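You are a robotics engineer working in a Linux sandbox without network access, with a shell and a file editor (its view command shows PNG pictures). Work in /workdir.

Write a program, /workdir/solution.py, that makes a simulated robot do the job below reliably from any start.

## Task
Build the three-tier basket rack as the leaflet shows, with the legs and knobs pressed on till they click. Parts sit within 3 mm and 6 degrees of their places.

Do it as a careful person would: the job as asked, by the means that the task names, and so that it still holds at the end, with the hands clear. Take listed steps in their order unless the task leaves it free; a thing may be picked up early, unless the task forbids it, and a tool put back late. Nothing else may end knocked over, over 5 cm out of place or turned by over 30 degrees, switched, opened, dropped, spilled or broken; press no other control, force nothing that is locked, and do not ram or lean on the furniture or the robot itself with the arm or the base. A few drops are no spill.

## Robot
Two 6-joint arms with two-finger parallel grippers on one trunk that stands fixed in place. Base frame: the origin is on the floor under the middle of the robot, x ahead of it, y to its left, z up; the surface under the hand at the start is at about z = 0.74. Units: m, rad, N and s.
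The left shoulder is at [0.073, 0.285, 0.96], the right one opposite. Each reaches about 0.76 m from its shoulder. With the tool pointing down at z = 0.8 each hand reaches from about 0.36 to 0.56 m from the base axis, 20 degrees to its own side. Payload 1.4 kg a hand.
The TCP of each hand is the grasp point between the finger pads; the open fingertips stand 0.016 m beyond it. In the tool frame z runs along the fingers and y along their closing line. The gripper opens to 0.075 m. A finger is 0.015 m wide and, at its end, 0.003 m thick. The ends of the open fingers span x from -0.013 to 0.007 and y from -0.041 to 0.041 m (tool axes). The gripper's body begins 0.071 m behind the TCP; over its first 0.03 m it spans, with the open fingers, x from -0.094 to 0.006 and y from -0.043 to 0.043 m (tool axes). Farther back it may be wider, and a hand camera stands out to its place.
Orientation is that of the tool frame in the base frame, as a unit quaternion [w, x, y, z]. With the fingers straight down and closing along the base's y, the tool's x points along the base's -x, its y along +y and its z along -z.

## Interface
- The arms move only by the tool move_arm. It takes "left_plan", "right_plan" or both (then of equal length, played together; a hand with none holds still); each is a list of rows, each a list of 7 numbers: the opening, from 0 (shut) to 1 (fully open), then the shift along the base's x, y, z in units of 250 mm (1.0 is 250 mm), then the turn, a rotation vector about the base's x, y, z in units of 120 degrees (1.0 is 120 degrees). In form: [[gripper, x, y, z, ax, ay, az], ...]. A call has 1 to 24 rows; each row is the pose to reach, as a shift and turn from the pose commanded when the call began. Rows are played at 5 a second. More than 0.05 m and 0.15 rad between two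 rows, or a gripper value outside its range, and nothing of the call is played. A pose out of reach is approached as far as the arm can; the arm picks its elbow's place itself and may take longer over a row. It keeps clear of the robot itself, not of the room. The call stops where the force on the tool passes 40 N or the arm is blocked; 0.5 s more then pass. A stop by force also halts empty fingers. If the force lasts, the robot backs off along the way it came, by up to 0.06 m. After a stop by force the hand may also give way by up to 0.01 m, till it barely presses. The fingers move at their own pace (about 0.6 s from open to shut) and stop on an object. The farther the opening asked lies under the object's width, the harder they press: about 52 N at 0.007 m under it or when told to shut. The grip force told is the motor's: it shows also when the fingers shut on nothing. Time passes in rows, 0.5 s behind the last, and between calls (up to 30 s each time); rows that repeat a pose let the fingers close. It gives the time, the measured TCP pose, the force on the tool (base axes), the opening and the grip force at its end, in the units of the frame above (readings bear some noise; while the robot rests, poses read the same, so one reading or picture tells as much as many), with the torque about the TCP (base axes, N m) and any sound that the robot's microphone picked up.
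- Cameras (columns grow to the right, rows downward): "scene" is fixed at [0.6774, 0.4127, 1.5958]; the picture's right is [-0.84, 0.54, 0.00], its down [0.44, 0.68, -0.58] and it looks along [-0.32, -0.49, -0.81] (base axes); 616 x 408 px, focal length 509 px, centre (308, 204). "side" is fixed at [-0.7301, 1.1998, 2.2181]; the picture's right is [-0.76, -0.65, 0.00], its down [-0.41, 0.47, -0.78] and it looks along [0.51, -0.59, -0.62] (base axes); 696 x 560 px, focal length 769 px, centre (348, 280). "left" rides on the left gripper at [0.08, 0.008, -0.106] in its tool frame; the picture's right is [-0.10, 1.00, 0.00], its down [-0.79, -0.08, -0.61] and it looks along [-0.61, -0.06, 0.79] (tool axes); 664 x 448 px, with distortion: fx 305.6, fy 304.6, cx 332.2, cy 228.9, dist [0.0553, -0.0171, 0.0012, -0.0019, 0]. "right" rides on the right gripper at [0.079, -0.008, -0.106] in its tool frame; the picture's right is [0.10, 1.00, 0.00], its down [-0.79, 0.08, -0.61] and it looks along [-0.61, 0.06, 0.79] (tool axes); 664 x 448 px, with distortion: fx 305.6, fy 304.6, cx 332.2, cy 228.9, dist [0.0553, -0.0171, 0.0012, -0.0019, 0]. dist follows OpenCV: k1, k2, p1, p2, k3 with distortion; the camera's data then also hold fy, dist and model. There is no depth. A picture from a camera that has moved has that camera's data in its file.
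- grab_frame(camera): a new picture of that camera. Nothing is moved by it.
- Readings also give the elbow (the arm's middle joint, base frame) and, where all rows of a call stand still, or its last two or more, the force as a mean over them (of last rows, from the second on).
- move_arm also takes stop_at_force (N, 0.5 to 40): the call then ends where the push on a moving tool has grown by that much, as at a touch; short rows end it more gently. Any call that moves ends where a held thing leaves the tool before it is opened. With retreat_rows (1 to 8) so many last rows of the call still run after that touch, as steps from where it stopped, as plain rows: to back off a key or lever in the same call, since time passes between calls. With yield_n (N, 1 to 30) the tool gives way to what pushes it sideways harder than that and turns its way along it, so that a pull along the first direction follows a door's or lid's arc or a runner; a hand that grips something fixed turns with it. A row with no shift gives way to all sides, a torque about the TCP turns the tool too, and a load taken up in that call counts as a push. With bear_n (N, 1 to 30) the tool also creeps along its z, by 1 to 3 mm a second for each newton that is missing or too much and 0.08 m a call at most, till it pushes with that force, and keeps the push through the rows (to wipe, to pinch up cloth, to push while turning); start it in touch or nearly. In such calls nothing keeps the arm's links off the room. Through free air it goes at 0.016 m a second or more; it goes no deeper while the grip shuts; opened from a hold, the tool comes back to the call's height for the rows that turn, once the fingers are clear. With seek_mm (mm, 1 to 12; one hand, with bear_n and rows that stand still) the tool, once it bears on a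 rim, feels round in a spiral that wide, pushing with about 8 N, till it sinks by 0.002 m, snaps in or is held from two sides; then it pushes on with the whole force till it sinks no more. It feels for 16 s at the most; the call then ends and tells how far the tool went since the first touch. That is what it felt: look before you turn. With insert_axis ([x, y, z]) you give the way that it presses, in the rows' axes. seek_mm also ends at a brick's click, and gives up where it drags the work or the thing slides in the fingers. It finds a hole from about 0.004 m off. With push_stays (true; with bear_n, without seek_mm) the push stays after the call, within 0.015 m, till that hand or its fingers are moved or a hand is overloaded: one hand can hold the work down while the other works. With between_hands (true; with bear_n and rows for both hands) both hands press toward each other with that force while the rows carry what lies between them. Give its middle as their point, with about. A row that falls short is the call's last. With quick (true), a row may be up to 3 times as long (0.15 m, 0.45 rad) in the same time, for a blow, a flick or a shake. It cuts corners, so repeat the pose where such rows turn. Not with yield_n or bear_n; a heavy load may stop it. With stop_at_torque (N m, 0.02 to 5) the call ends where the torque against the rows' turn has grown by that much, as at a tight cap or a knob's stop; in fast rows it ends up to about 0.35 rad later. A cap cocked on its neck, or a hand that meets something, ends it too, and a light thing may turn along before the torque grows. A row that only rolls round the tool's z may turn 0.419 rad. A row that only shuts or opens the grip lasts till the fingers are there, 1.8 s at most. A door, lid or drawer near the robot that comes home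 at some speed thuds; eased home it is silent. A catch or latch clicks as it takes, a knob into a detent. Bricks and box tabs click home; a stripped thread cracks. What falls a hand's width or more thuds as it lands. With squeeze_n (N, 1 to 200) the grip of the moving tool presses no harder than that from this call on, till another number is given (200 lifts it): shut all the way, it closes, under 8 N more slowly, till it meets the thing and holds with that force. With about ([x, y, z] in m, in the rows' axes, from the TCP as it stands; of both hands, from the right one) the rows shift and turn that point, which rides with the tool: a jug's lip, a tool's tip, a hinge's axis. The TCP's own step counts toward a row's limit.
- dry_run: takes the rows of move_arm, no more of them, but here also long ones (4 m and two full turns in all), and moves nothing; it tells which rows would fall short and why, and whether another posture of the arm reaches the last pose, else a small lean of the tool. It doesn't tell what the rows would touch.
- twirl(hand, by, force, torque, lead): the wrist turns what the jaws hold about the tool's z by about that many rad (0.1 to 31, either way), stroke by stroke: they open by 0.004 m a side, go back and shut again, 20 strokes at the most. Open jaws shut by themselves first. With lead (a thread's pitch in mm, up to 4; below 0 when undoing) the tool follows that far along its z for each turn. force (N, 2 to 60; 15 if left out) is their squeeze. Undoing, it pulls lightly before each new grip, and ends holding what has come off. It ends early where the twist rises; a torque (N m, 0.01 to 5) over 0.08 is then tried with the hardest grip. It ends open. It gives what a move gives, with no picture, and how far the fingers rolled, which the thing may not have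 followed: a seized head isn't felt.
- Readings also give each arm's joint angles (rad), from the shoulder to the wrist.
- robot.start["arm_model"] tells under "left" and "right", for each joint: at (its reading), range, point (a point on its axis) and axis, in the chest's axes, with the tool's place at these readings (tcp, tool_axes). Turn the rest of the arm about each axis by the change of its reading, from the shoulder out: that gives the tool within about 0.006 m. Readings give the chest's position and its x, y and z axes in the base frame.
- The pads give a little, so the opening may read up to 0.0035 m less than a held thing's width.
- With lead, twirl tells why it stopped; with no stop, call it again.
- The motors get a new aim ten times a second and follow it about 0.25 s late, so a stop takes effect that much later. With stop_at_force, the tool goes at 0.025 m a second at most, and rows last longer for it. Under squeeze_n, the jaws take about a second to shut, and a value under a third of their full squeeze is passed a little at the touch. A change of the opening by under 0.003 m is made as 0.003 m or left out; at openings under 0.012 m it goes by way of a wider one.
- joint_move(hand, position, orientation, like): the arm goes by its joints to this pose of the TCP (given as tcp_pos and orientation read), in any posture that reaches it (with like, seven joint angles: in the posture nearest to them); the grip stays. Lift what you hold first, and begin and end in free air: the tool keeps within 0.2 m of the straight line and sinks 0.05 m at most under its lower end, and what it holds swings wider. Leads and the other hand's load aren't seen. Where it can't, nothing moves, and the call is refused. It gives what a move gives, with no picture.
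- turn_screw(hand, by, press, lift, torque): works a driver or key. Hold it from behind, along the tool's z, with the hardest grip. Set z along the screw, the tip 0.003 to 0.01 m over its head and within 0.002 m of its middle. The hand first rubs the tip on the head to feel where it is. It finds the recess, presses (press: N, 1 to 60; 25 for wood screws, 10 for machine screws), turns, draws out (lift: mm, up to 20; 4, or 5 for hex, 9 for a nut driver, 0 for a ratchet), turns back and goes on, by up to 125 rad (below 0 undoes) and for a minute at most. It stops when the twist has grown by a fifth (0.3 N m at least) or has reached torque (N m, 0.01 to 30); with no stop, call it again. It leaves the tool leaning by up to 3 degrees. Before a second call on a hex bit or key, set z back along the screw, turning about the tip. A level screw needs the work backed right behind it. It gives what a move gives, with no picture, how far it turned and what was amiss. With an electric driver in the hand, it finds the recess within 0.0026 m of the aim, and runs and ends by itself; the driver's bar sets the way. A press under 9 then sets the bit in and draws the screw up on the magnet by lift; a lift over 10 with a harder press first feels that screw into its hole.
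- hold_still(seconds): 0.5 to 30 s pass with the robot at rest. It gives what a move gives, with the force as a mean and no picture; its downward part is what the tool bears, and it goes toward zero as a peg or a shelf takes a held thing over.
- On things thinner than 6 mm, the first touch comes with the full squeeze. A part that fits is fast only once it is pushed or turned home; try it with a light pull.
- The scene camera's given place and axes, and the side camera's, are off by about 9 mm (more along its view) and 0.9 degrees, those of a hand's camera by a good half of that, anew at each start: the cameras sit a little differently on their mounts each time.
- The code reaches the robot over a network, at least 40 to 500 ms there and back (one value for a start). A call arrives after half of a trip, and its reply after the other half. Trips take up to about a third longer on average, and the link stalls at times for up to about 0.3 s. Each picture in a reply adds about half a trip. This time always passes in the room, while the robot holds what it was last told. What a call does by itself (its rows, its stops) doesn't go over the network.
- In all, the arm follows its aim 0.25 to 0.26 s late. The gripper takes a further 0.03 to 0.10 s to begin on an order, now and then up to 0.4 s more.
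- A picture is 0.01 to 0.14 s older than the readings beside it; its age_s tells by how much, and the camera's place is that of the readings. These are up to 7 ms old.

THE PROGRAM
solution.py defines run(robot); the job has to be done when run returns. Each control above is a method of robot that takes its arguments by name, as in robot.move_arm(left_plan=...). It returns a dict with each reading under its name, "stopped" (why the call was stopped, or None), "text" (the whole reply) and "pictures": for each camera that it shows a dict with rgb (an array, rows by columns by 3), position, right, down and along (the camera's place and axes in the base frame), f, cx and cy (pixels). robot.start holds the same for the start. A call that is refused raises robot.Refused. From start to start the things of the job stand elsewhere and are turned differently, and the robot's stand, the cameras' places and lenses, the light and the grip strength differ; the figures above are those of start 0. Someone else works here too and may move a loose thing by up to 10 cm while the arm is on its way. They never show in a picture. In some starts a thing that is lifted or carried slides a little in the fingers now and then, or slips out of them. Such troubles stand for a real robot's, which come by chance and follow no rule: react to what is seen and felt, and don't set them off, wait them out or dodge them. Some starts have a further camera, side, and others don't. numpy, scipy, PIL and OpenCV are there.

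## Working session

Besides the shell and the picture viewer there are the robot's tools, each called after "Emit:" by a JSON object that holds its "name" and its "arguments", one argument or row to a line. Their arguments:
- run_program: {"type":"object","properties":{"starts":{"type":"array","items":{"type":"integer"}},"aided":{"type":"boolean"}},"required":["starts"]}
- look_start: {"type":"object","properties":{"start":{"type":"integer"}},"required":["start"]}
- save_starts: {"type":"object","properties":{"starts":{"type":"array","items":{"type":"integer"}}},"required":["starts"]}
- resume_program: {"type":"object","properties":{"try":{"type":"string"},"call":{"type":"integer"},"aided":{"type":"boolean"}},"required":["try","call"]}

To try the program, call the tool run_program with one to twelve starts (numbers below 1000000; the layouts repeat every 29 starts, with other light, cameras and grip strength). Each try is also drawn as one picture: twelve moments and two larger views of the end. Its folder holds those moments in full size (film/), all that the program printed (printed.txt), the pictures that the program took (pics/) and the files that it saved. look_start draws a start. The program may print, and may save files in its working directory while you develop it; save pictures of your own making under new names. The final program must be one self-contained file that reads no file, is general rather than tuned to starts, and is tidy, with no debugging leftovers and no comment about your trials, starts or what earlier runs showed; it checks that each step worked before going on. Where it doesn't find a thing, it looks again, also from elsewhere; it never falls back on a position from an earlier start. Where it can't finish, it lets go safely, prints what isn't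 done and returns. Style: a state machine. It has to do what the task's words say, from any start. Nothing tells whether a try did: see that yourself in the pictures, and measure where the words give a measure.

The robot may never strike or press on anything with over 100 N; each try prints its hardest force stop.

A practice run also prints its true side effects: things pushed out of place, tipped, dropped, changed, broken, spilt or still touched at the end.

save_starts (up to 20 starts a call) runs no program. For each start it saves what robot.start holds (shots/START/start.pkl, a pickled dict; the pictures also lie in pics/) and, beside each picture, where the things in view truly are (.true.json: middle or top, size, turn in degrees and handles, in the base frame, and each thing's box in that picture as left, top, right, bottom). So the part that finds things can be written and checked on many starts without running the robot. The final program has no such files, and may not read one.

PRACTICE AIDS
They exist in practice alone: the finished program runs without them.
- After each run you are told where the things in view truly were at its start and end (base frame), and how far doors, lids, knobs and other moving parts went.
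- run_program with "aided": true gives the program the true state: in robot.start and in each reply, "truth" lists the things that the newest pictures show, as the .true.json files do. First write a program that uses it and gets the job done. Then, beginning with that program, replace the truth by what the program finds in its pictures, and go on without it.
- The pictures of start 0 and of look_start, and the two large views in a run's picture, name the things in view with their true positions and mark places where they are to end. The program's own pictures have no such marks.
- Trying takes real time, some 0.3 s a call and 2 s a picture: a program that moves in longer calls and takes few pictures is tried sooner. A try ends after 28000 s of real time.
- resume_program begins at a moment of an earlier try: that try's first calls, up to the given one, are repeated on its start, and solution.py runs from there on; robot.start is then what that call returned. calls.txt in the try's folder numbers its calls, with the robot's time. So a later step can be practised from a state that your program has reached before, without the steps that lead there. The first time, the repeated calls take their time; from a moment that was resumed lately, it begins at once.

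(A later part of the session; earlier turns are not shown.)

```bash
cd /workdir && cat src/m_job.py
```

```text
# ---------------------------------------------------------------- choosing what to do

AWKWARD = 4.3


def footprint_gap(place, points):
    """How far, seen from above, the nearest of the points lies outside a basket at this pose."""
    outside = np.abs(apply(inv(place), points)[:, :2]) - BASKET.shape.high[:2]
    return np.linalg.norm(np.maximum(outside, 0), axis=1).min()


def floor_points(kind):
    """Points that fill a kind of part as seen from above."""
    xs, ys = (np.linspace(low, high, int((high - low) / 0.02) + 2) for low, high in zip(kind.shape.low[:2], kind.shape.high[:2]))
    return np.vstack([kind.skin, [(x, y, kind.shape.middle[2]) for x in xs for y in ys]])


def site_cost(place):
    """How hard it is for the arms to get at all of a rack that stands here."""
    x, y = place[:2, 3]
    return ((x - 0.435) / 0.04) ** 4 + ((y + 0.02) / 0.07) ** 4 + (wrap(yaw_of(place) - 90 * DEG, math.pi) / (14 * DEG)) ** 2


def cheapest(options):
    return min(filter(None, options), key=lambda option: option.cost, default=None)


def first(options):
    return next(filter(None, options), None)


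class Foreman:
    """Chooses the site, the next part and the way to move it."""

    def __init__(self, world, planner, scout):
        self.world, self.planner, self.scout = world, planner, scout
        self.steps = leaflet()
        self.site = self.steps[0][0]
        self.failures, self.stuck, self.reserved, self.waiting = [], [], [], []
        self.costs = {}
        self.area, self.dragged = None, 0

    def open_seats(self):
        return [seat for step in self.steps for seat in step if not seat.part]

    def step(self):
        """The open seats of the first step that has any, the farthest from the robot first."""
        step = first([seat for seat in step if not seat.part] for step in self.steps) or []
        return sorted(step, key=lambda seat: -seat.world()[0, 3])

    def supply(self):
        """The parts that would do for this step."""
        seat = self.step()[0]
        return [part for part in self.scout.sure(seat.kind, seat.colour) if not part.built]

    def loose_parts(self):
        return [part for part in self.world.parts if not part.built and part.kind is not HOLDER]

    def on_site(self):
        """The parts that keep the first basket off the site: they lie there, or it would shut them off for good."""
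        return [part for part in self.loose_parts() if not self.site.part and part.colour != self.site.colour and (
            footprint_gap(self.site.world(), apply(part.world(), floor_points(part.kind))) < 0.012
            or self.stuck.count(part) < 2 and self.effort(part, [self.site]) > self.effort(part) + 4)]

    def choose_site(self):
        """Where both arms can reach all of the rack, with little in the way."""
        green = self.supply()[0]
        others = [(part, apply(part.world(), floor_points(part.kind))) for part in self.world.parts if part is not green]
        needed = [self.ways(part)[3:4] for part in self.loose_parts() if part in self.stuck]

        def cost(place):
            total = site_cost(place)
            for part, points in others:
                room = footprint_gap(place, points)
                if part.kind is HOLDER:
                    total += max(0.1 - room, 0) * 40 + 100 * (room < 0.03)
                else:
                    total += (50 if part in self.stuck else 6 if part.kind is BASKET else 1) * (room < 0.015) + 0.4 * (room < 0.035)
            total += 20 * sum(way.clearance(BASKET.shape, place) < 4 * MM for ways in needed for way in ways)
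            points = apply(place, floor_points(BASKET))
            return total + 30 * (~self.world.bare(points)).mean() + 2000 * max(self.world.near + 0.018 - points[:, 0].min(), 0)

        options = [flat_pose(x, y, TABLE, yaw * DEG) for x in np.arange(0.39, 0.505, 0.01) for y in np.arange(-0.15, 0.11, 0.015)
                   for yaw in (80, 90, 100)]
        self.site.place = min(options, key=cost)
        if self.area is None:
            kit = np.vstack([points for _, points in others] + [apply(place, BASKET.skin) for place in (green.place, self.site.place)])
            self.area = ConvexHull(kit[:, :2]).equations

    def ranked(self, stances, at):
        """The stances at a part or seat, the best first; those like one that has failed are disliked."""
        for stance in stances:
            stance.at = at
            stance.cost += sum(math.exp(-(size_of(gap(stance.tool, failed.tool)) / 0.03) ** 2)
                               for failed in self.failures if failed.arm is stance.arm)
        return sorted(stances, key=lambda stance: stance.cost)

    def takes(self, part, place=None, skip=()):
        place = part.world() if place is None else place
        return self.ranked([stance for arm in self.world.arms for stance in self.planner.stances(
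            arm, part.kind.grasps, place @ part.kind.spins, lift_of(part), [part, *skip])], part)

    def strokes(self, part, skip):
        return self.ranked([stroke for arm in self.world.arms for stroke in self.planner.strokes(arm, part, skip)], part)

    def puts(self, seat, skip, takes=None):
        """The stances at a seat; with takes, only those with their grasps."""
        stances = []
        for arm in self.world.arms:
            grasps = seat.kind.grasps + ([arm.grasp] if arm.held else [])
            if takes is not None:
                grasps = list(dict.fromkeys(take.grasp for take in takes if take.arm is arm))
            grasps = list(filter(seat.admits, grasps))
            if grasps:
                stances += self.planner.stances(arm, grasps, seat.over(0) @ seat.kind.spins, seat.rise, skip, bool(seat.parent),
                                                PRESSES[1] * seat.clicks)
        return self.ranked(stances, seat)

    def ways(self, part, seats=()):
        """The takes of a part, or else the strokes, if no loose part were in the way and these seats were filled."""
        self.world.ghosts, skip = [seat.ghost for seat in seats], self.loose_parts()
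        ways = self.takes(part, skip=skip)
        if part.parent is None and (not ways or ways[0].cost > 4):
            ways = sorted(ways + self.strokes(part, skip), key=lambda way: way.cost)
        self.world.ghosts = []
        return ways

    def effort(self, part, seats=(), shift=np.zeros(3), rank=0):
        """The cost of the best of these ways, or of a lower rank, if the part lay a little aside."""
        place, part.place = part.place, pose(shift) @ part.place
        key = part, (part.world() // 0.004).tobytes(), (self.site.place // 0.01).tobytes(), frozenset(self.open_seats()) - set(seats)
        if key not in self.costs:
            self.costs[key] = sorted(way.cost + 3 * isinstance(way, Stroke) for way in self.ways(part, seats)) + [99] * 4
        part.place = place
        return self.costs[key][rank]

    def efforts(self, part, seats=()):
        """The effort, and for a small part near the rack also what it would be with bad luck."""
        near = part.kind is not BASKET and part.moves < 2 and footprint_gap(self.site.place, part.middle()[None]) < 0.22
        return np.array([self.effort(part, seats)] + [self.effort(part, seats, shift, 3) for shift in ring(0, 0, 0, 0.012, 4) if near])

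    def shut_off(self, part, seats):
        """Whether filling these seats might make a part hard to get."""
        return (self.efforts(part, seats) > np.maximum(self.efforts(part) + 0.8, 2.5)).any()

    def before(self, part):
        """The open seats up to the end of the last step that needs such a part, and the open seats of that step."""
        steps = [[seat for seat in step if not seat.part] for step in self.steps]
        last = max((k for k, step in enumerate(steps) if step and step[0].takes(part)), default=len(steps) - 1)
        return sum(steps[:last + (part.kind is not BASKET)], []), steps[last]

    def urgent(self):
        """The parts that are too far to be gripped or that the rack is about to shut off, the most pressing first."""
        parts = [part for part in self.loose_parts() if part in self.scout.sure(part.kind, part.colour) and (
            (self.efforts(part).max() if self.site.part else self.effort(part)) > 4
            or self.shut_off(part, self.before(part)[0] if part in self.supply() else self.step()))]
        return sorted(parts, key=lambda part: (part in self.supply(), not self.shut_off(part, self.step()), self.effort(part)))

    def rescue(self):
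        """A plan that moves an urgent part, if possible without harm to the others."""
        urgent = self.urgent()
        for part in urgent:
            self.waiting = [other for other in urgent if other is not part]
            plan, self.waiting = self.shift(part), []
            if plan:
                return plan
        return None

    def next_seats(self):
        """The far seats of this step, but for those where a part would be in the way."""
        step = self.step()
        return [seat for seat in step if seat.world()[0, 3] > step[0].world()[0, 3] - 0.06 and not self.on_site()
                and all(way.clearance(seat.kind.shape, seat.world()) > 4 * MM for way in self.reserved)
                and not any(self.shut_off(part, [seat]) for part in self.waiting)]

    def bring(self, takes):
        """The best plan that takes a part straight to one of the next seats."""
        takes = [take for take in takes if take.at in self.supply()]
        skip = [take.at for take in takes[:1] if take.at is take.arm.held or not self.site.part]
        return cheapest(self.planner.connect(seat.kind, takes, self.puts(seat, skip), skip) for seat in self.next_seats() if takes)

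    def deliver(self, takes):
        """The same; but where that is awkward, a plan that lays the part where it can be taken better."""
        plan = self.bring(takes)
        part = plan.take.at if plan else first(take.at for take in takes if take.at in self.supply())
        if not part or part.kind is DIVIDER or not self.next_seats() or plan and (plan.cost < AWKWARD or part.moves > 2):
            return plan
        takes = [take for take in takes if take.at is part]
        return self.set_aside(part, takes, [], self.next_seats(), plan.cost + 2 if plan else 20, np.inf) or plan

    def spots(self, part, rest, teams):
        """Free places for a part on the bench, among the kit and near an arm of each team, with their costs; the best first."""
        centres = np.vstack([RANDOM.uniform([0.26, -0.55], [0.62, 0.5], (1000, 2)), RANDOM.normal(part.middle()[:2], 0.08, (500, 2))])
        places = poses(np.insert(centres, 2, TABLE, 1), turns(RANDOM.uniform(0, 2 * math.pi, len(centres)), 2)) @ rest
        points = floor_points(part.kind) @ np.swapaxes(places[:, :3, :3], 1, 2) + places[:, None, :3, 3]
        points[..., 2] = TABLE + 0.012
        others = cKDTree(np.vstack([apply(other.world(), floor_points(other.kind))[:, :2]
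                                    for other in self.world.standing() if other is not part]))
        ok = self.world.bare(points).all(1) & (points[..., 0].min(1) > self.world.near + 0.025)
        ok &= (others.query(places[:, :2, 3])[0] > 0.016) & (cdist(centres, [arm.foot[:2] for arm in self.world.arms]).min(1) < 0.59)
        tried, spots = [failed.place[:3, 3] for failed in self.failures if isinstance(failed.at, Seat)], []
        for place, own in zip(places[ok], points[ok]):
            room, off_site = others.query(own[:, :2])[0].min() - 0.008, footprint_gap(self.site.world(), own)
            if room < 0.008 or off_site < 0.03 or any(np.linalg.norm(place[:3, 3] - at) < part.shape.radius for at in tried):
                continue
            room, dirty = min(room, self.world.foreign(own).min() - 0.01), ~self.world.clean(own)
            outside = (own[:, :2] @ self.area[:, :2].T + self.area[:, 2]).max(1)
            if room > 0.008 and outside.max() < 0.1 and not (dirty & (outside > 0)).any():
                reach = max(min(np.linalg.norm((place[:3, 3] - arm.foot)[:2]) for arm in arms) for arms in teams if arms)
                spots.append((0.02 / min(room, 0.04) + 0.05 / min(off_site, 0.1) + 2 * off_site + 25 * max(outside.max(), 0)
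                              + ((reach - 0.36) / 0.2) ** 2 + 10 * dirty.mean() ** 0.5
                              + 0.03 * (part.kind.fold > 2) / (own[:, 0].min() - self.world.near), place))
        spots.sort(key=lambda spot: spot[0])
        return (spot for spot in spots if all(way.clearance(part.shape, spot[1]) > 8 * MM for way in self.reserved))

    def set_aside(self, part, takes, filled, seats, least=np.inf, fine=5):
        """A plan, cheaper than least, that lays a part on a free spot. When some seats have been filled, it must be
        possible to take it there; there is a fine unless it can then go straight to one of the other seats."""
        kind, best = part.kind, None
        ghosts = self.world.ghosts = [seat.ghost for seat in filled]
        later = [put for seat in seats for put in self.puts(seat, self.loose_parts() + [part, seat.ghost])]
        self.world.ghosts = []
        rest = min(kind.rests, key=lambda rest: all((rest @ kind.spins @ take.grasp.tool)[:, 2, 2].min() > -0.5 for take in takes))
        for arm in dict.fromkeys(put.arm for put in later):
            for count, (cost, place) in enumerate(self.spots(part, rest, [{take.arm for take in takes}, [arm]])):
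                if count > (30 if best else 150) or cost + (3.5 if count < 10 else 5.5) > least:
                    break
                plan = self.planner.connect(kind, takes, self.puts(Seat(kind, part.colour, place), [part], takes), [part], False)
                if plan and cost + plan.cost < least:
                    self.world.ghosts = ghosts
                    again = self.takes(part, place)
                    self.world.ghosts = []
                    then = self.planner.connect(kind, again, later, [part], False)
                    cost += plan.cost + (3 / len(again) + (then.cost if then else again[0].cost + fine) if again else np.inf)
                    if cost < least:
                        best, least = plan, cost
        log("aside", kind.name, least)
        return best

    def put_down(self, holding):
        """A plan that leaves a held part on the bench anyhow; it falls the last bit if the fingers stand out under it."""
        part, kind = holding.at, holding.at.kind
        rests = kind.rests[:1 if kind is BASKET else None] + [kind.resting(holding.place[:3, :3])]
        for drop, rest in itertools.product((0.0, 6 * MM, 15 * MM), rests):
            for _, place in itertools.islice(self.spots(part, rest, [[holding.arm]]), 60):
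                puts = self.puts(Seat(kind, part.colour, place, drop=drop), [part], [holding])
                if puts:
                    return Plan(holding, puts[0])
        return None

    def blockers(self, way):
        return [part for part in self.loose_parts() if part is not way.at and way.clearance(part.shape, part.world()) < 4 * MM]

    def move(self, part):
        """A plan that takes a part toward its seat if it is due, or else to a better spot."""
        takes = [take for take in self.takes(part) if take.cost < self.effort(part) + 2]
        plan = self.deliver(takes)
        if takes and not plan and part.kind is not DIVIDER and part.moves < 5:
            plan = self.set_aside(part, takes, *self.before(part))
        return plan

    def rake(self, part, leeway):
        """A plan that rakes a far part nearer, with a stroke not much worse than if no loose part were in the way."""
        if part.parent or self.effort(part, rank=3 * (leeway > 1 and part.kind is not BASKET)) < 2.5:
            return None
        least = min([stroke.cost for stroke in self.strokes(part, self.loose_parts())] + [99])
        return first(Plan(stroke) for stroke in self.strokes(part, [part]) if stroke.cost < least + leeway)

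    def drags(self, part):
        """The drags that take the rack away from a part that it shuts off, if no loose part were in the way."""
        baskets = [basket for basket in self.world.parts if basket.built and basket.kind is BASKET]
        here, middle, needed = self.site.place, part.middle()[None], min(self.effort(part), 50) - 1.5
        if not baskets or needed < 2 or footprint_gap(here, middle) > 0.15 or self.dragged > 3:
            return []
        skip = self.loose_parts()
        takes, drags = self.takes(max(baskets, key=lambda basket: basket.middle()[2]), skip=skip), []
        for x, y in itertools.product(np.linspace(max(self.world.near + 0.082, 0.39), 0.5, 3), np.linspace(-0.13, 0.11, 5)):
            shift = np.array([x, y, here[2, 3]]) - here[:3, 3]
            self.site.place = pose(shift) @ here
            if footprint_gap(self.site.place, middle) > footprint_gap(here, middle) + 0.02 and self.effort(part) < needed:
                cost = self.effort(part) + 15 * np.linalg.norm(shift) + site_cost(self.site.place) / 8
                drags += self.planner.drags(takes, shift, cost, skip)[:1]
            self.site.place = here
        return sorted((drag for drag in drags if part not in self.blockers(drag)), key=lambda drag: drag.cost)

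    def clear_way(self, ways, depth):
        """A plan that moves a part that is in one of these ways, or else a drag that is free."""
        best = {}
        for way in ways:
            best.setdefault(tuple(self.blockers(way)), way)
        costs = {key: way.cost + sum(3 if other.kind is BASKET else 1.5 for other in key) for key, way in best.items()}
        for key in sorted(costs, key=costs.get)[:4]:
            if not key and isinstance(best[key], Drag):
                return Plan(best[key])
            if not key and (self.reserved or self.waiting):
                break
            self.reserved.append(best[key])
            plan = first(self.shift(other, depth - 1) for other in key if all(other is not way.at for way in self.reserved))
            self.reserved.pop()
            if plan:
                return plan
        return None

    def shift(self, part, depth=2):
        """A plan that moves a part, or that makes way for that."""
        return (self.move(part) or self.rake(part, 0.8) or depth and self.clear_way(self.ways(part), depth)
                or self.rake(part, 9) or depth == 2 and self.clear_way(self.drags(part), depth))

    def clear_site(self):
        """A plan that takes a part off the site. Where none of them can be moved, another site is chosen."""
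        for _ in range(3):
            parts = sorted(self.on_site(), key=lambda part: (part.kind is not BASKET, self.effort(part)))
            plan = first(self.shift(part) for part in parts)
            if plan or not parts:
                return plan
            self.stuck += parts
            self.choose_site()
        return None

    def plan(self):
        """The next move of a part, or None."""
        supply = sorted(self.supply(), key=self.effort)
        return (self.rescue() or self.clear_site()
                or self.deliver(sorted((take for part in supply for take in self.takes(part)), key=lambda take: take.cost))
                or first(self.shift(part) for part in supply))

    def replan(self, holding, persist):
        """What to do with a part that is in the hand: go on to its seat, or lay it down to take it anew."""
        part, plan = holding.at, self.bring([holding])
        if plan and (part.kind is DIVIDER or persist and part.kind.firm(holding.grasp) and plan.cost < AWKWARD):
            return plan
        return self.set_aside(part, [holding], *self.before(part)) or self.put_down(holding) or plan


# ---------------------------------------------------------------- the state machine

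PATIENCE = 15


class Job:
    """Each state is a method that returns the next state."""

    def __init__(self, robot):
        self.rig = Rig(robot)
        self.world = World(self.rig.arms)
        planner = Planner(self.world)
        self.mover = Mover(self.rig, planner)
        self.scout = Scout(self.rig, self.world, self.mover)
        self.hands = Hands(self.rig, self.world, planner, self.mover, self.scout)
        self.foreman = Foreman(self.world, planner, self.scout)
        self.plan = self.stance = self.trouble = None
        self.mated = False
        self.looks = self.troubles = self.detours = 0

    def run(self, state):
        while state:
            checkpoint(self, state)
            try:
                state = state()
            except Trouble as trouble:
                print(trouble)
                self.trouble, self.troubles = trouble, self.troubles + 1
                state = self.recover if self.troubles < PATIENCE else self.give_up

    def holder(self):
        return next((arm for arm in self.rig.arms if arm.held), None)

    def survey(self):
        self.scout.survey()
        self.looks = 12
        return self.decide

    def search(self):
        log("missing", [(k.name, c) for k, c in self.scout.missing()])
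        self.looks -= 1
        self.scout.search()
        return self.decide

    def decide(self):
        seat, self.stance, self.trouble = first(self.foreman.step()), None, None
        if self.holder():
            self.plan = self.foreman.replan(self.hands.holding(self.holder()), self.troubles % 3 > 0)
            if not self.plan:
                raise Trouble(f"there is no place for the {self.holder().held.kind.name} in the hand")
            describe(self.plan)
            return self.hand_over if self.plan.give else self.put
        if not seat:
            return self.finish
        if self.looks > 0 and self.scout.missing():
            return self.search
        if not self.foreman.supply():
            self.looks = 5
            raise Trouble(f"no {seat.colour} {seat.kind.name} can be found")
        if seat is self.foreman.site and (self.troubles or not self.detours):
            self.foreman.choose_site()
            log("site", self.foreman.site.place[:2, 3], yaw_of(self.foreman.site.place) / DEG)
        self.plan = self.foreman.plan() if self.detours < 2 * PATIENCE else None
        if not self.plan:
            self.scout.doubt(self.foreman.supply()[0])
            self.looks = 4
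            raise Trouble(f"there is no way to bring a {seat.colour} {seat.kind.name} to its place")
        describe(self.plan)
        return self.take if self.plan.put else self.drag if isinstance(self.plan.take, Drag) else self.rake

    def drag(self):
        self.stance = self.plan.take
        self.foreman.dragged += 1
        self.hands.drag(self.stance)
        return self.decide

    def rake(self):
        self.stance, self.looks, self.detours = self.plan.take, max(self.looks, 4), self.detours + 1
        self.hands.rake(self.stance)
        return self.decide

    def take(self):
        self.stance = self.plan.take
        self.hands.take(self.stance)
        return self.hand_over if self.plan.give else self.put

    def hand_over(self):
        self.stance = None
        self.hands.hand_over(self.plan.give, self.plan.receive)
        return self.put

    def put(self):
        self.stance = self.plan.put
        arm, part, seat = self.stance.arm, self.plan.take.at, self.stance.at
        if seat.parent:
            self.hands.mate(self.stance)
            self.stance, self.mated = None, True
            if seat.clicks:
                self.built(seat, part)
            self.hands.let_go(arm)
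            return self.check
        self.hands.lay(self.stance)
        self.detours, part.moves = self.detours + 1, part.moves + 1
        if seat is self.foreman.site:
            seat.place = BASKET.level(part.place, seat.place)
            self.built(seat, part)
        return self.decide

    def check(self):
        """A part that clicked is home; any other must be seen on its seat."""
        arm, part, seat = self.plan.put.arm, self.plan.take.at, self.plan.put.at
        for attempt in range(3 * (not seat.part)):
            if attempt or self.trouble:
                self.scout.face(arm, seat.ghost)
            seated = self.hands.check(arm, part, seat)
            if seated:
                self.built(seat, part)
            if seated is not None:
                break
        self.mated = False
        if not seat.part:
            self.foreman.failures.append(self.plan.put)
            if seated is None:
                self.scout.forget(part)
            raise Trouble(f"the {seat.kind.name} isn't on its seat")
        return self.decide

    def built(self, seat, part):
        seat.part, part.built, part.parent, part.place = part, True, seat, np.eye(4)
        self.troubles = self.detours = 0
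        self.foreman.failures = [stance for stance in self.foreman.failures if stance.at in self.foreman.loose_parts()]

    def recover(self):
        trouble, self.looks = self.trouble, max(self.looks, 8)
        if not self.world.parts:
            return self.survey
        if isinstance(trouble, Slipped):
            self.scout.forget(trouble.thing)
            self.mover.glide(trouble.arm, raised(trouble.arm.node.place, 0.03))
        elif isinstance(trouble, Lost):
            self.mover.glide(trouble.arm, raised(trouble.arm.node.place, 0.03))
            self.mover.park(trouble.arm)
            self.scout.refind(trouble.thing)
        elif self.stance:
            self.foreman.failures.append(self.stance)
            if isinstance(trouble, Stopped) and self.stance.at in self.foreman.loose_parts() and not self.holder():
                self.scout.doubt(self.stance.at)
        return self.check if self.mated else self.decide

    def give_up(self):
        """Lay down what is held, if there is a place for it."""
        plan = self.holder() and self.foreman.put_down(self.hands.holding(self.holder()))
        try:
            if plan:
                self.hands.lay(plan.put)
        except Trouble as trouble:
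            print(trouble)
        return self.finish

    def finish(self):
        for arm in self.rig.arms:
            try:
                if arm.held:
                    self.world.remove(arm.held)
                    self.hands.let_go(arm)
                self.mover.park(arm)
            except Trouble as trouble:
                print(trouble)
        undone = [f"{seat.colour} {seat.kind.name}" for seat in self.foreman.open_seats()]
        print("Not done: " + ", ".join(undone) if undone else "The rack is built.")


def run(robot):
    job = Job(robot)
    job.run(job.survey)
```

```bash
cd /workdir && cat src/l_hands.py
```

```text
# ---------------------------------------------------------------- the rack

PITCH = 101.2 * MM
STUD = 12 * MM
HOVER = 20 * MM
PRESSES = (19, 23, 27, 31)


class Seat(Node):
    """Where a part is to go. Over the last `depth` of its way down it slides on to what is there; with a `drop` it
    is let go that much too high. A cup is brought in sideways, along its seat's y, till it leans on the wall. The
    guide is the seat of the basket that can be seen beyond the held part."""

    def __init__(self, kind, colour, place, parent=None, depth=0.0, drop=0.0):
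        super().__init__(place, parent)
        self.kind, self.colour, self.depth, self.drop = kind, colour, depth, drop
        self.ghost = Part(kind, colour, np.eye(4), self)
        self.part = None
        self.rise = depth + HOVER * (1.5 if kind is BASKET and parent else 1)
        self.clicks = parent is not None and kind in (LEG, KNOB)
        self.sideways = EY * (parent is not None and kind is CUP)
        self.guide = None if kind is BASKET else parent

    def takes(self, part):
        return (self.kind, self.colour) == (part.kind, part.colour)

    def admits(self, grasp):
        """Whether no fingertip goes ahead of a part that is brought in sideways."""
        return (gripper_balls(grasp.tool, grasp.width)[HAND[:, 2] > 0] @ self.sideways).max() < 23 * MM

    def over(self, height, short=0.0):
        return raised(self.world() @ pose(-short * self.sideways), height + self.drop)


def leaflet():
    """The leaflet's steps, each a list of seats. The first seat is the rack's site on the bench."""
    steps, basket = [], None
    for colour, post in zip(TIERS, [(LEG, "white"), (LEG, "white"), (KNOB, "black")]):
        basket = Seat(BASKET, colour, pose(PITCH * EZ), basket, STUD if basket else 0.0)
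        steps += [[basket], [Seat(DIVIDER, "white", flat_pose(0, 0, FLOOR, 90 * DEG), basket, 36 * MM)],
                  [Seat(*post, pose(point), basket, STUD) for point in POSTS]]
    return steps + [[Seat(CUP, "blue", flat_pose(end * 113 * MM, 0, 0, end * 90 * DEG), basket, 16 * MM) for end in (-1, 1)]]


# ---------------------------------------------------------------- what the hands do

ARM_PLAY = np.array([1.5 * MM] * 3 + [0.3 * DEG] * 3)
PINCH_PLAY = np.array([3 * MM, 0.4 * MM, 3 * MM, 0.7 * DEG, 4 * DEG, 0.7 * DEG])
EDGE_ON_PLAY = PINCH_PLAY * [0.001, 1, 0.001, 1, 0.001, 1]
SLIDES = lattice((9, 0.75), 0, (9, 1.5), 0, (15, 1.875), 0)
WIDE_SLIDES = lattice((24, 1.5), 0, (24, 3), 0, (60, 3.75), 0)
SHIFTS = lattice((9, 1), (9, 1), (9, 1.5), 0, 0, 0)
END_FOR_END = pose(66 * MM * EZ, turns(math.pi, 1))
SKIDS = lattice((24, 1.5), (24, 1.5), 0, 0, 0, (6, 1.5))


def lift_of(part):
    return 0.03 if part.world()[2, 3] > TABLE + 4 * MM and part.kind in (DIVIDER, BASKET, CUP) else 0.02


class Hands:
    def __init__(self, rig, world, planner, mover, scout):
        self.rig, self.world, self.planner, self.mover, self.scout = rig, world, planner, mover, scout

    def take(self, stance):
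        """Look at a part from close by, grip it and lift it."""
        arm, grasp, part = stance.arm, stance.grasp, stance.at
        arm.trim = np.eye(4)
        for _ in range(3):
            before = stance.tool
            self.mover.travel(arm, arm.angles(backed(before, STANDOFF)), grasp.opening, shake=0.75)
            self.scout.focus(arm, part)
            place = part.kind.nearest_spin(part.world(), stance.place)
            stances = self.planner.stances(arm, [grasp], place[None], lift_of(part), [part])
            if not stances:
                raise Trouble(f"there is no room to grip the {part.kind.name} that way")
            stance = stances[0]
            log("restance", gap(stance.tool, before) * S6)
            if size_of(gap(stance.tool, before)) < 8 * MM:
                break
        lift = lift_of(part)
        self.close(arm, part, grasp, stance.place)
        self.mover.glide(arm, raised(arm.node.place, lift))
        arm.trim = np.eye(4)
        arm.update()
        if part.kind is BASKET:
            self.find_held(self.rig.look(arm), arm)

    def rake(self, stroke):
        """Look at a part from close by, rake it nearer and look for it again."""
        arm, part = stroke.arm, stroke.at
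        arm.trim = np.eye(4)
        self.mover.travel(arm, stroke.sweep[1], 0.0, shake=0.75)
        self.scout.focus(arm, part, 0.4)
        strokes = self.planner.strokes(arm, part, [part])
        if not strokes:
            raise Trouble(f"there is no room to rake the {part.kind.name} nearer")
        stroke = min(strokes, key=lambda new: new.cost + 30 * size_of(gap(new.tool, stroke.tool)))
        self.mover.travel(arm, stroke.sweep[1], shake=0.75)
        self.scout.forget(part)
        self.mover.glide(arm, *stroke.tools[1:3], step=4 * MM)
        log("raked", gap(arm.node.place, stroke.tools[2]) * S6, arm.force)
        self.mover.glide(arm, stroke.tools[3], shake=0.75)
        self.scout.observe(self.rig.look(arm))

    def drag(self, drag):
        """Pinch the rack's top basket, slide the rack and find it again."""
        arm, basket, site = drag.arm, drag.at, drag.at.chain()[-1]
        arm.trim, arm.grasp = np.eye(4), drag.grasp
        self.mover.travel(arm, arm.angles(backed(drag.tool, STANDOFF)), drag.grasp.opening, shake=0.75)
        self.sight(arm, basket.parent, held=False)
        self.pinch(arm, basket, drag.grasp, BASKET.nearest_spin(basket.world(), drag.place))
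        start = arm.node.place
        try:
            self.mover.glide(arm, pose(drag.shift) @ start, shake=0.5, step=3 * MM)
        finally:
            log("dragged", gap(arm.node.place, pose(drag.shift) @ start) * S6)
            site.place = BASKET.level(arm.node.place @ inv(start) @ site.place, site.place)
            self.let_go(arm)
        self.sight(arm, basket.parent, held=False)

    def pinch(self, arm, part, grasp, place):
        """Move in and shut the fingers on a part that is at this pose."""
        tool = place @ grasp.tool
        self.mover.glide(arm, backed(tool, 0.025), tool, shake=0.625)
        log("at grasp", gap(arm.node.place, tool) * S6)
        if self.mover.home_in(arm, tool) < 12 * MM:
            self.rig.grip(arm, 0.0)
        log("closed", arm.width * 1e3, grasp.width * 1e3)
        if not max(grasp.width - 4.5 * MM, MM) < arm.width < grasp.width + 2 * MM:
            self.rig.grip(arm, grasp.opening)
            self.mover.glide(arm, backed(arm.node.place, STANDOFF))
            raise Trouble(f"the fingers didn't get the {part.kind.name}")

    def close(self, arm, part, grasp, place):
        """Pinch a part, which from now on rides with the hand."""
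        self.pinch(arm, part, grasp, place)
        self.world.remove(part)
        self.world.parts.append(part)
        part.credit(1.0)
        off = gap(inv(arm.node.place) @ place @ grasp.tool, np.eye(4))
        arm.pinch.place = nudge(np.eye(4), off * [1, 0, 1, 0, 1, 0])
        part.place, part.parent = inv(grasp.tool), arm.pinch
        arm.held, arm.grasp = part, grasp

    def hand_over(self, give, receive):
        """One hand holds the part out, and the other takes it."""
        giver, taker, part = give.arm, receive.arm, give.arm.held
        self.mover.travel(giver, give.q, shake=0.75)
        self.sight(giver)
        taker.trim = np.eye(4)
        place = part.kind.nearest_spin(part.world(), receive.place)
        self.mover.travel(taker, taker.angles(backed(place @ receive.grasp.tool, STANDOFF)), receive.grasp.opening, shake=0.75)
        view = self.rig.look(taker)
        before = giver.node.place  # DEV
        seen = locate(view, [part], {giver.node: 1.5 * ARM_PLAY}, self.world.bodies() + giver.gripper(), (SHIFTS, 3))
        log("  pass fit", gap(giver.node.place, before) * S6, f"shown {seen.shown:.2f} score {seen.score:.2f} edges {seen.edges:.2f}")
        show(view, [part], giver.gripper())
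        if seen.edges < MADE_OUT or seen.shown < 0.3:
            raise Trouble(f"the {taker.side} hand can't make out the {part.kind.name}")
        giver.trim = giver.node.place @ inv(giver.tool(giver.q))
        self.close(taker, part, receive.grasp, part.kind.nearest_spin(part.world(), receive.place))
        self.let_go(giver)
        self.mover.park(giver)

    def let_go(self, arm):
        """Open the fingers and draw them back."""
        arm.held, arm.sag = None, SAG
        self.rig.grip(arm, arm.grasp.opening)
        self.mover.glide(arm, backed(arm.node.place, STANDOFF))

    def holding(self, arm):
        """The stance of an arm with the grasp that it turns out to have."""
        part = arm.held
        arm.grasp = Grasp(inv(arm.pinch.place @ part.place), arm.grasp.width, 0)
        arm.pinch.place, part.place = np.eye(4), inv(arm.grasp.tool)
        stance = Stance(arm, arm.grasp, part.world(), arm.q, 0)
        stance.at = part
        return stance

    def find_held(self, view, arm):
        """Find how the part lies in the fingers, and return the play it was given, or None if it can't be made out.
        A hand sees its own divider only edge-on."""
        part, play, searches = arm.held, PINCH_PLAY, (SLIDES, WIDE_SLIDES)
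        if part.kind is BASKET:
            searches = (3, 30) + searches
        elif part.kind is DIVIDER:
            play, searches = EDGE_ON_PLAY, (3,)
        before = arm.pinch.place  # DEV
        seen = locate(view, [part], {arm.pinch: play}, self.world.bodies(), searches)
        log("  held", part.kind.name, f"shown {seen.shown:.2f} score {seen.score:.2f} edges {seen.edges:.2f}", gap(arm.pinch.place, before) * S6)
        if part.kind is LEG and seen.edges < 0.78:
            self.turn_round(view, arm, seen)
        if size_of(gap(arm.pinch.place, np.eye(4))) > 9 * MM:
            show(view, [part], self.world.bodies())
            raise Trouble(f"the {part.kind.name} has slid in the fingers")
        return play if seen.edges > MADE_OUT or part.kind is DIVIDER else None

    def turn_round(self, view, arm, seen):
        """Check that a held leg doesn't fit a picture much better end for end."""
        leg, priors = arm.held, (arm.pinch.place, arm.held.place)
        arm.pinch.place, leg.place = np.eye(4), leg.place @ END_FOR_END
        turned = locate(view, [leg], {arm.pinch: PINCH_PLAY}, self.world.bodies(), (SLIDES,))
        log("  turned", f"shown {turned.shown:.2f} score {turned.score:.2f} edges {turned.edges:.2f}")
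        if turned.edges > max(seen.edges + 0.15, 0.77) and turned.score > seen.score:
            raise Trouble("the leg lies the other way round in the fingers")
        arm.pinch.place, leg.place = priors

    def look_across(self, arm, seat):
        """Have the other hand look at the face of a divider that is held over its seat, to find how it lies in the fingers."""
        view = self.scout.face(arm.other, arm.held, arm.held.world()[:3, 1])
        self.mover.park(arm.other)
        others = self.world.bodies() + arm.fingers()
        log("  across view", bool(view))
        if view and locate(view, [seat.parent.part], {view: 2 * ARM_PLAY}, others, (12, 3, SKIDS)).edges > MADE_OUT:
            before = arm.pinch.place  # DEV
            locate(view, [arm.held], {arm.pinch: PINCH_PLAY}, others, (SLIDES, WIDE_SLIDES), 0.65)
            seen = Evidence(view, arm.held, others)  # DEV
            log("  ACROSS", f"facing {unit(arm.held.middle() - view.world()[:3, 3]) @ arm.held.world()[:3, 1]:.2f} shown {seen.shown:.2f} score {seen.score:.2f} edges {seen.edges:.2f}", gap(arm.pinch.place, before) * S6)
            show(view, [arm.held, seat.parent.part], others)

    def find_rack(self, view, arm, basket):
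        """Find where the hand is by a basket of the rack. Returns the play of what was moved, and the parts to see."""
        free = {basket.chain()[-1]: loose(3 * MM, 2 * DEG, 0.01 * MM, 0.01 * DEG), arm.node: ARM_PLAY}
        free.setdefault(basket, loose(0.5 * MM, 0.3 * DEG, 0.5 * MM, 0.3 * DEG))
        parts = sorted((part for part in self.world.parts if part.built and basket in part.chain()),
                       key=lambda part: part is not basket.part)
        priors = [node.place for node in free]  # DEV
        seen = locate(view, parts[:1], free, self.world.bodies(), (12, 3, 30, SKIDS), 0.45)
        log("  rack", f"shown {seen.shown:.2f} score {seen.score:.2f} edges {seen.edges:.2f}", [gap(n.place, p) * S6 for n, p in zip(free, priors)])
        if max(seen.edges, seen.score - 0.07) < MADE_OUT:
            show(view, parts, self.world.bodies())
            raise Lost(f"the {basket.colour} basket isn't where it was", arm, basket)
        return free, parts

    def sight(self, arm, basket=None, held=True):
        """Find in a picture how the part lies in the fingers, and where the hand is by the basket on a seat."""
        view = self.rig.look(arm)
        if held and (play := self.find_held(view, arm)) is None:
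            show(view, [arm.held], self.world.bodies())
            raise Trouble(f"the {arm.held.kind.name} in the fingers can't be made out")
        free, bodies = self.find_rack(view, arm, basket) if basket else ({}, [])
        if held:
            free[arm.pinch], bodies = play, [arm.held] + bodies
        Fit([view], free, bodies, self.world.bodies(), reach=3)
        arm.trim = arm.node.place @ inv(arm.tool(arm.q))
        show(view, bodies, self.world.bodies())

    def tool_for(self, arm, place):
        """The tool's pose that has the held part at a pose that looks like this one."""
        return arm.held.kind.nearest_spin(place, arm.held.world()) @ inv(arm.pinch.place @ arm.held.place)

    def miss(self, arm, place):
        return gap(arm.held.world(), arm.held.kind.nearest_spin(place, arm.held.world()))

    def hover(self, stance):
        """Carry the part to just over its seat."""
        arm, seat = stance.arm, stance.at
        place = seat.kind.nearest_spin(seat.over(seat.rise, 12 * MM), stance.place)
        self.mover.travel(arm, arm.angles(place @ inv(arm.pinch.place @ arm.held.place)), shake=1.0)
        if seat.kind is BASKET:
            arm.sag = np.clip(arm.q - arm.aim, -0.06, 0.06)

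    def lay(self, stance):
        """Set the held part down on the bench."""
        arm, part, seat = stance.arm, stance.arm.held, stance.at
        self.hover(stance)
        self.find_held(self.rig.look(arm), arm)
        self.mover.glide(arm, self.tool_for(arm, seat.over(4 * MM)))
        self.mover.glide(arm, self.tool_for(arm, seat.over(-1.5 * MM)), shake=0.5, step=3 * MM)
        log("laid", self.miss(arm, seat.over(0)) * S6)
        if self.miss(arm, seat.over(0))[2] > 7 * MM:
            self.withdraw(arm, seat)
            raise Trouble(f"something lies under the {part.kind.name}")
        part.place, part.parent = part.kind.level(part.world(), part.kind.nearest_spin(seat.world(), part.world())), None
        self.let_go(arm)
        self.scout.focus(arm, part)

    def peek(self, arm, seat):
        """Look past a held basket, from wherever nearby most of the rack's top shows."""
        view, centre = self.rig.look(arm), self.tool_for(arm, seat.over(seat.rise))
        others, here, options = self.world.bodies(), arm.node.place, []
        below = [part for part in self.world.parts if part.built and seat.parent in part.chain()]
        for shift in np.vstack([ring(0, 0, 0, radius, 12) for radius in (0.04, 0.06, 0.08, 0.1)]):
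            q, slack = arm.solve(inv(arm.trim) @ pose(shift) @ centre)
            if slack > 0.05 and self.world.room(*arm.balls(spaced([arm.q, q], 0.03), arm.width, arm.load()))[1:].min() > 6 * MM:
                arm.node.place = pose(shift) @ centre
                count = sum(len(view.outline(part, others)[0]) for part in below)
                options.append((min(count, 550) - 2500 * np.linalg.norm(shift), arm.node.place))
        arm.node.place = here
        log("peek", max([round(count) for count, _ in options] + [-999]))
        self.mover.glide(arm, max(options, key=lambda option: option[0], default=(0, centre))[1], shake=1.0)
        self.sight(arm, seat.parent)
        self.mover.glide(arm, self.tool_for(arm, seat.over(seat.rise - 5 * MM)))

    def align(self, arm, seat, dither):
        """Bring the part to just over where it starts to slide on, and say whether nothing kept it from there."""
        for _ in range(3):
            self.mover.glide(arm, self.tool_for(arm, dither @ seat.over(seat.depth + 4 * MM, 5 * MM)), shake=1.0)
            sag = np.clip(arm.q - arm.aim, -0.06, 0.06)
            self.sight(arm, seat.guide)
            miss = self.miss(arm, dither @ seat.over(seat.depth + 4 * MM, 5 * MM))
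            log("aligned", miss * S6)
            if size_of(miss * [1, 1, 0.3, 0.5, 0.5, 1]) < 1.1 * MM:
                break
            arm.sag = (arm.sag + sag) / 2
        return seat.kind is BASKET or np.linalg.norm(miss[:3]) < 6.5 * MM

    def sink(self, arm, seat, dither, start, end):
        """Lower the part gently from one height to another, wiggle it if it sticks, and say whether it got there."""
        above, tool = (self.tool_for(arm, dither @ seat.over(height, -2 * MM)) for height in (start, end))
        self.mover.glide(arm, above, tool, step=2.5 * MM)
        log("down", end * 1e3, self.miss(arm, seat.world()) * S6, arm.force)
        point = (arm.node.place[:3, 3] + seat.world()[:3, 3]) / 2 if seat.kind is BASKET else seat.world()[:3, 3]
        nudging = -(0.5 if end else 3.5) * EZ
        self.rig.push(arm, arm.angles(tool), point, nudging, shake=0.7)
        log("nudged", self.miss(arm, seat.world()) * S6, arm.force)
        stuck = self.miss(arm, seat.over(end))[2]
        if stuck < 7 * MM:
            return True
        for way in 4.5 * MM * self.bearings(arm, seat):
            self.rig.push(arm, arm.angles(pose(way + (stuck - 6 * MM) * EZ) @ tool), point, -EZ, shake=0.7)
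            log("wiggled", self.miss(arm, seat.world()) * S6, arm.force)
            if self.miss(arm, seat.over(end))[2] < stuck - 3 * MM:
                self.rig.push(arm, arm.angles(tool), point, nudging, shake=0.7)
                break
        return self.miss(arm, seat.over(end))[2] < 7 * MM

    def enter(self, arm, seat, dither):
        """Lower the part, a long way in stages, and say whether a picture shows that it went on."""
        heights = [seat.depth + 3 * MM] + [23 * MM, 12 * MM] * (seat.kind is DIVIDER) + [0]
        for start, end in zip(heights, heights[1:]):
            if not self.sink(arm, seat, dither, start, end):
                break
        self.sight(arm, seat.guide, held=not seat.clicks and seat.kind is not DIVIDER)
        miss = self.miss(arm, seat.world())
        log("seen", miss * S6)
        return (np.linalg.norm(miss[:3] * ([0.6, 0.6, 1] if seat.clicks else 1)) < 6 * MM
                and np.linalg.norm(miss[3:]) < (2.5 if seat.kind is BASKET else 7) * DEG)

    @staticmethod
    def bearings(arm, seat):
        """Four level directions; the first two lie along the camera's line of sight, where it judges worst."""
        along = unit((seat.world()[:3, 3] - apply(arm.node.place, CAMERA)) * [1, 1, 0])
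        return np.array([-along, along, cross(along, EZ), cross(EZ, along)])

    def slide_on(self, arm, seat):
        """Try till the part goes on, each time a little aside of the last."""
        clicks = self.rig.clicks
        for way in [np.zeros(3)] * (2 if seat.kind is DIVIDER else 1) + list(self.bearings(arm, seat)):
            self.sight(arm, seat.guide)
            if seat.kind is BASKET:
                self.peek(arm, seat)
            elif seat.kind is DIVIDER:
                self.look_across(arm, seat)
                self.sight(arm, seat.guide)
            dither = pose(2.5 * MM * way)
            if self.align(arm, seat, dither) and self.enter(arm, seat, dither) or seat.clicks and self.rig.clicks > clicks:
                return
            if seat.kind is DIVIDER and self.miss(arm, seat.world())[2] < seat.depth - 6 * MM:
                self.unwedge(arm, seat)
            self.withdraw(arm, seat)
        raise Trouble(f"the {seat.kind.name} won't go on")

    def unwedge(self, arm, seat):
        """Set straight a divider that went in askew, lest it take the basket along when it is drawn out."""
        self.look_across(arm, seat)
        self.mover.glide(arm, self.tool_for(arm, seat.over(self.miss(arm, seat.world())[2])), shake=1.0, step=2.5 * MM)

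    def withdraw(self, arm, seat):
        height = seat.rise - max(self.miss(arm, seat.over(0))[2], 0)
        if height > 3 * MM:
            self.mover.glide(arm, raised(arm.node.place, height), shake=0.75)

    def press(self, arm, seat, clicks):
        """Press harder and harder till the part clicks. The push leans toward the rack's middle, lest the rack tip."""
        point, site = seat.world()[:3, 3], seat.chain()[-1].world()[:3, 3]
        way = unit(unit((site - point) * [1, 1, 0]) * 0.1 - EZ)
        q = arm.angles(raised(arm.node.place, -self.miss(arm, seat.world())[2]))
        for force in PRESSES:
            self.rig.push(arm, q, point, force * way)
            log("pressed", force, self.rig.clicks - clicks, self.miss(arm, seat.world()) * S6)
            if self.rig.clicks > clicks:
                return
        raise Trouble(f"the {seat.kind.name} doesn't click")

    def mate(self, stance):
        """Slide the held part on to its seat, press it home if it is to click, and let go."""
        arm, part, seat = stance.arm, stance.arm.held, stance.at
        self.hover(stance)
        clicks = self.rig.clicks
        try:
            self.slide_on(arm, seat)
            if seat.clicks:
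                self.press(arm, seat, clicks)
        except Trouble:
            if not (seat.clicks and self.rig.clicks > clicks):
                if arm.held:
                    self.withdraw(arm, seat)
                raise
        part.place, part.parent = seat.kind.nearest_spin(seat.world(), part.world()), None
        arm.held = None

    def check(self, arm, part, seat):
        """Whether a picture shows the part on its seat; None if it doesn't show the part."""
        view, others = self.rig.look(arm), self.world.bodies()
        free, bodies = self.find_rack(view, arm, seat.guide) if seat.guide else ({}, [])
        part.place = seat.kind.nearest_spin(seat.world(), part.place)
        play = loose(2 * MM, 2 * DEG, 2 * MM, 2 * DEG)
        seen = locate(view, [part], {part: play}, others, (3, SHIFTS) + (30,) * (part.colour != "white"))
        Fit([view], {part: play, **free}, [part] + bodies, others, reach=3)
        miss = gap(part.place, seat.kind.nearest_spin(seat.world(), part.place))
        log("CHECK", part.kind.name, f"shown {seen.shown:.2f} score {seen.score:.2f} edges {seen.edges:.2f}", miss * S6)
        show(view, [part] + bodies, others)
        if seen.edges > MADE_OUT:
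            return bool(np.abs(miss[:3]).max() < 4 * MM and np.abs(miss[3:]).max() < (2 if seat.kind is BASKET else 5) * DEG)
        return None
```

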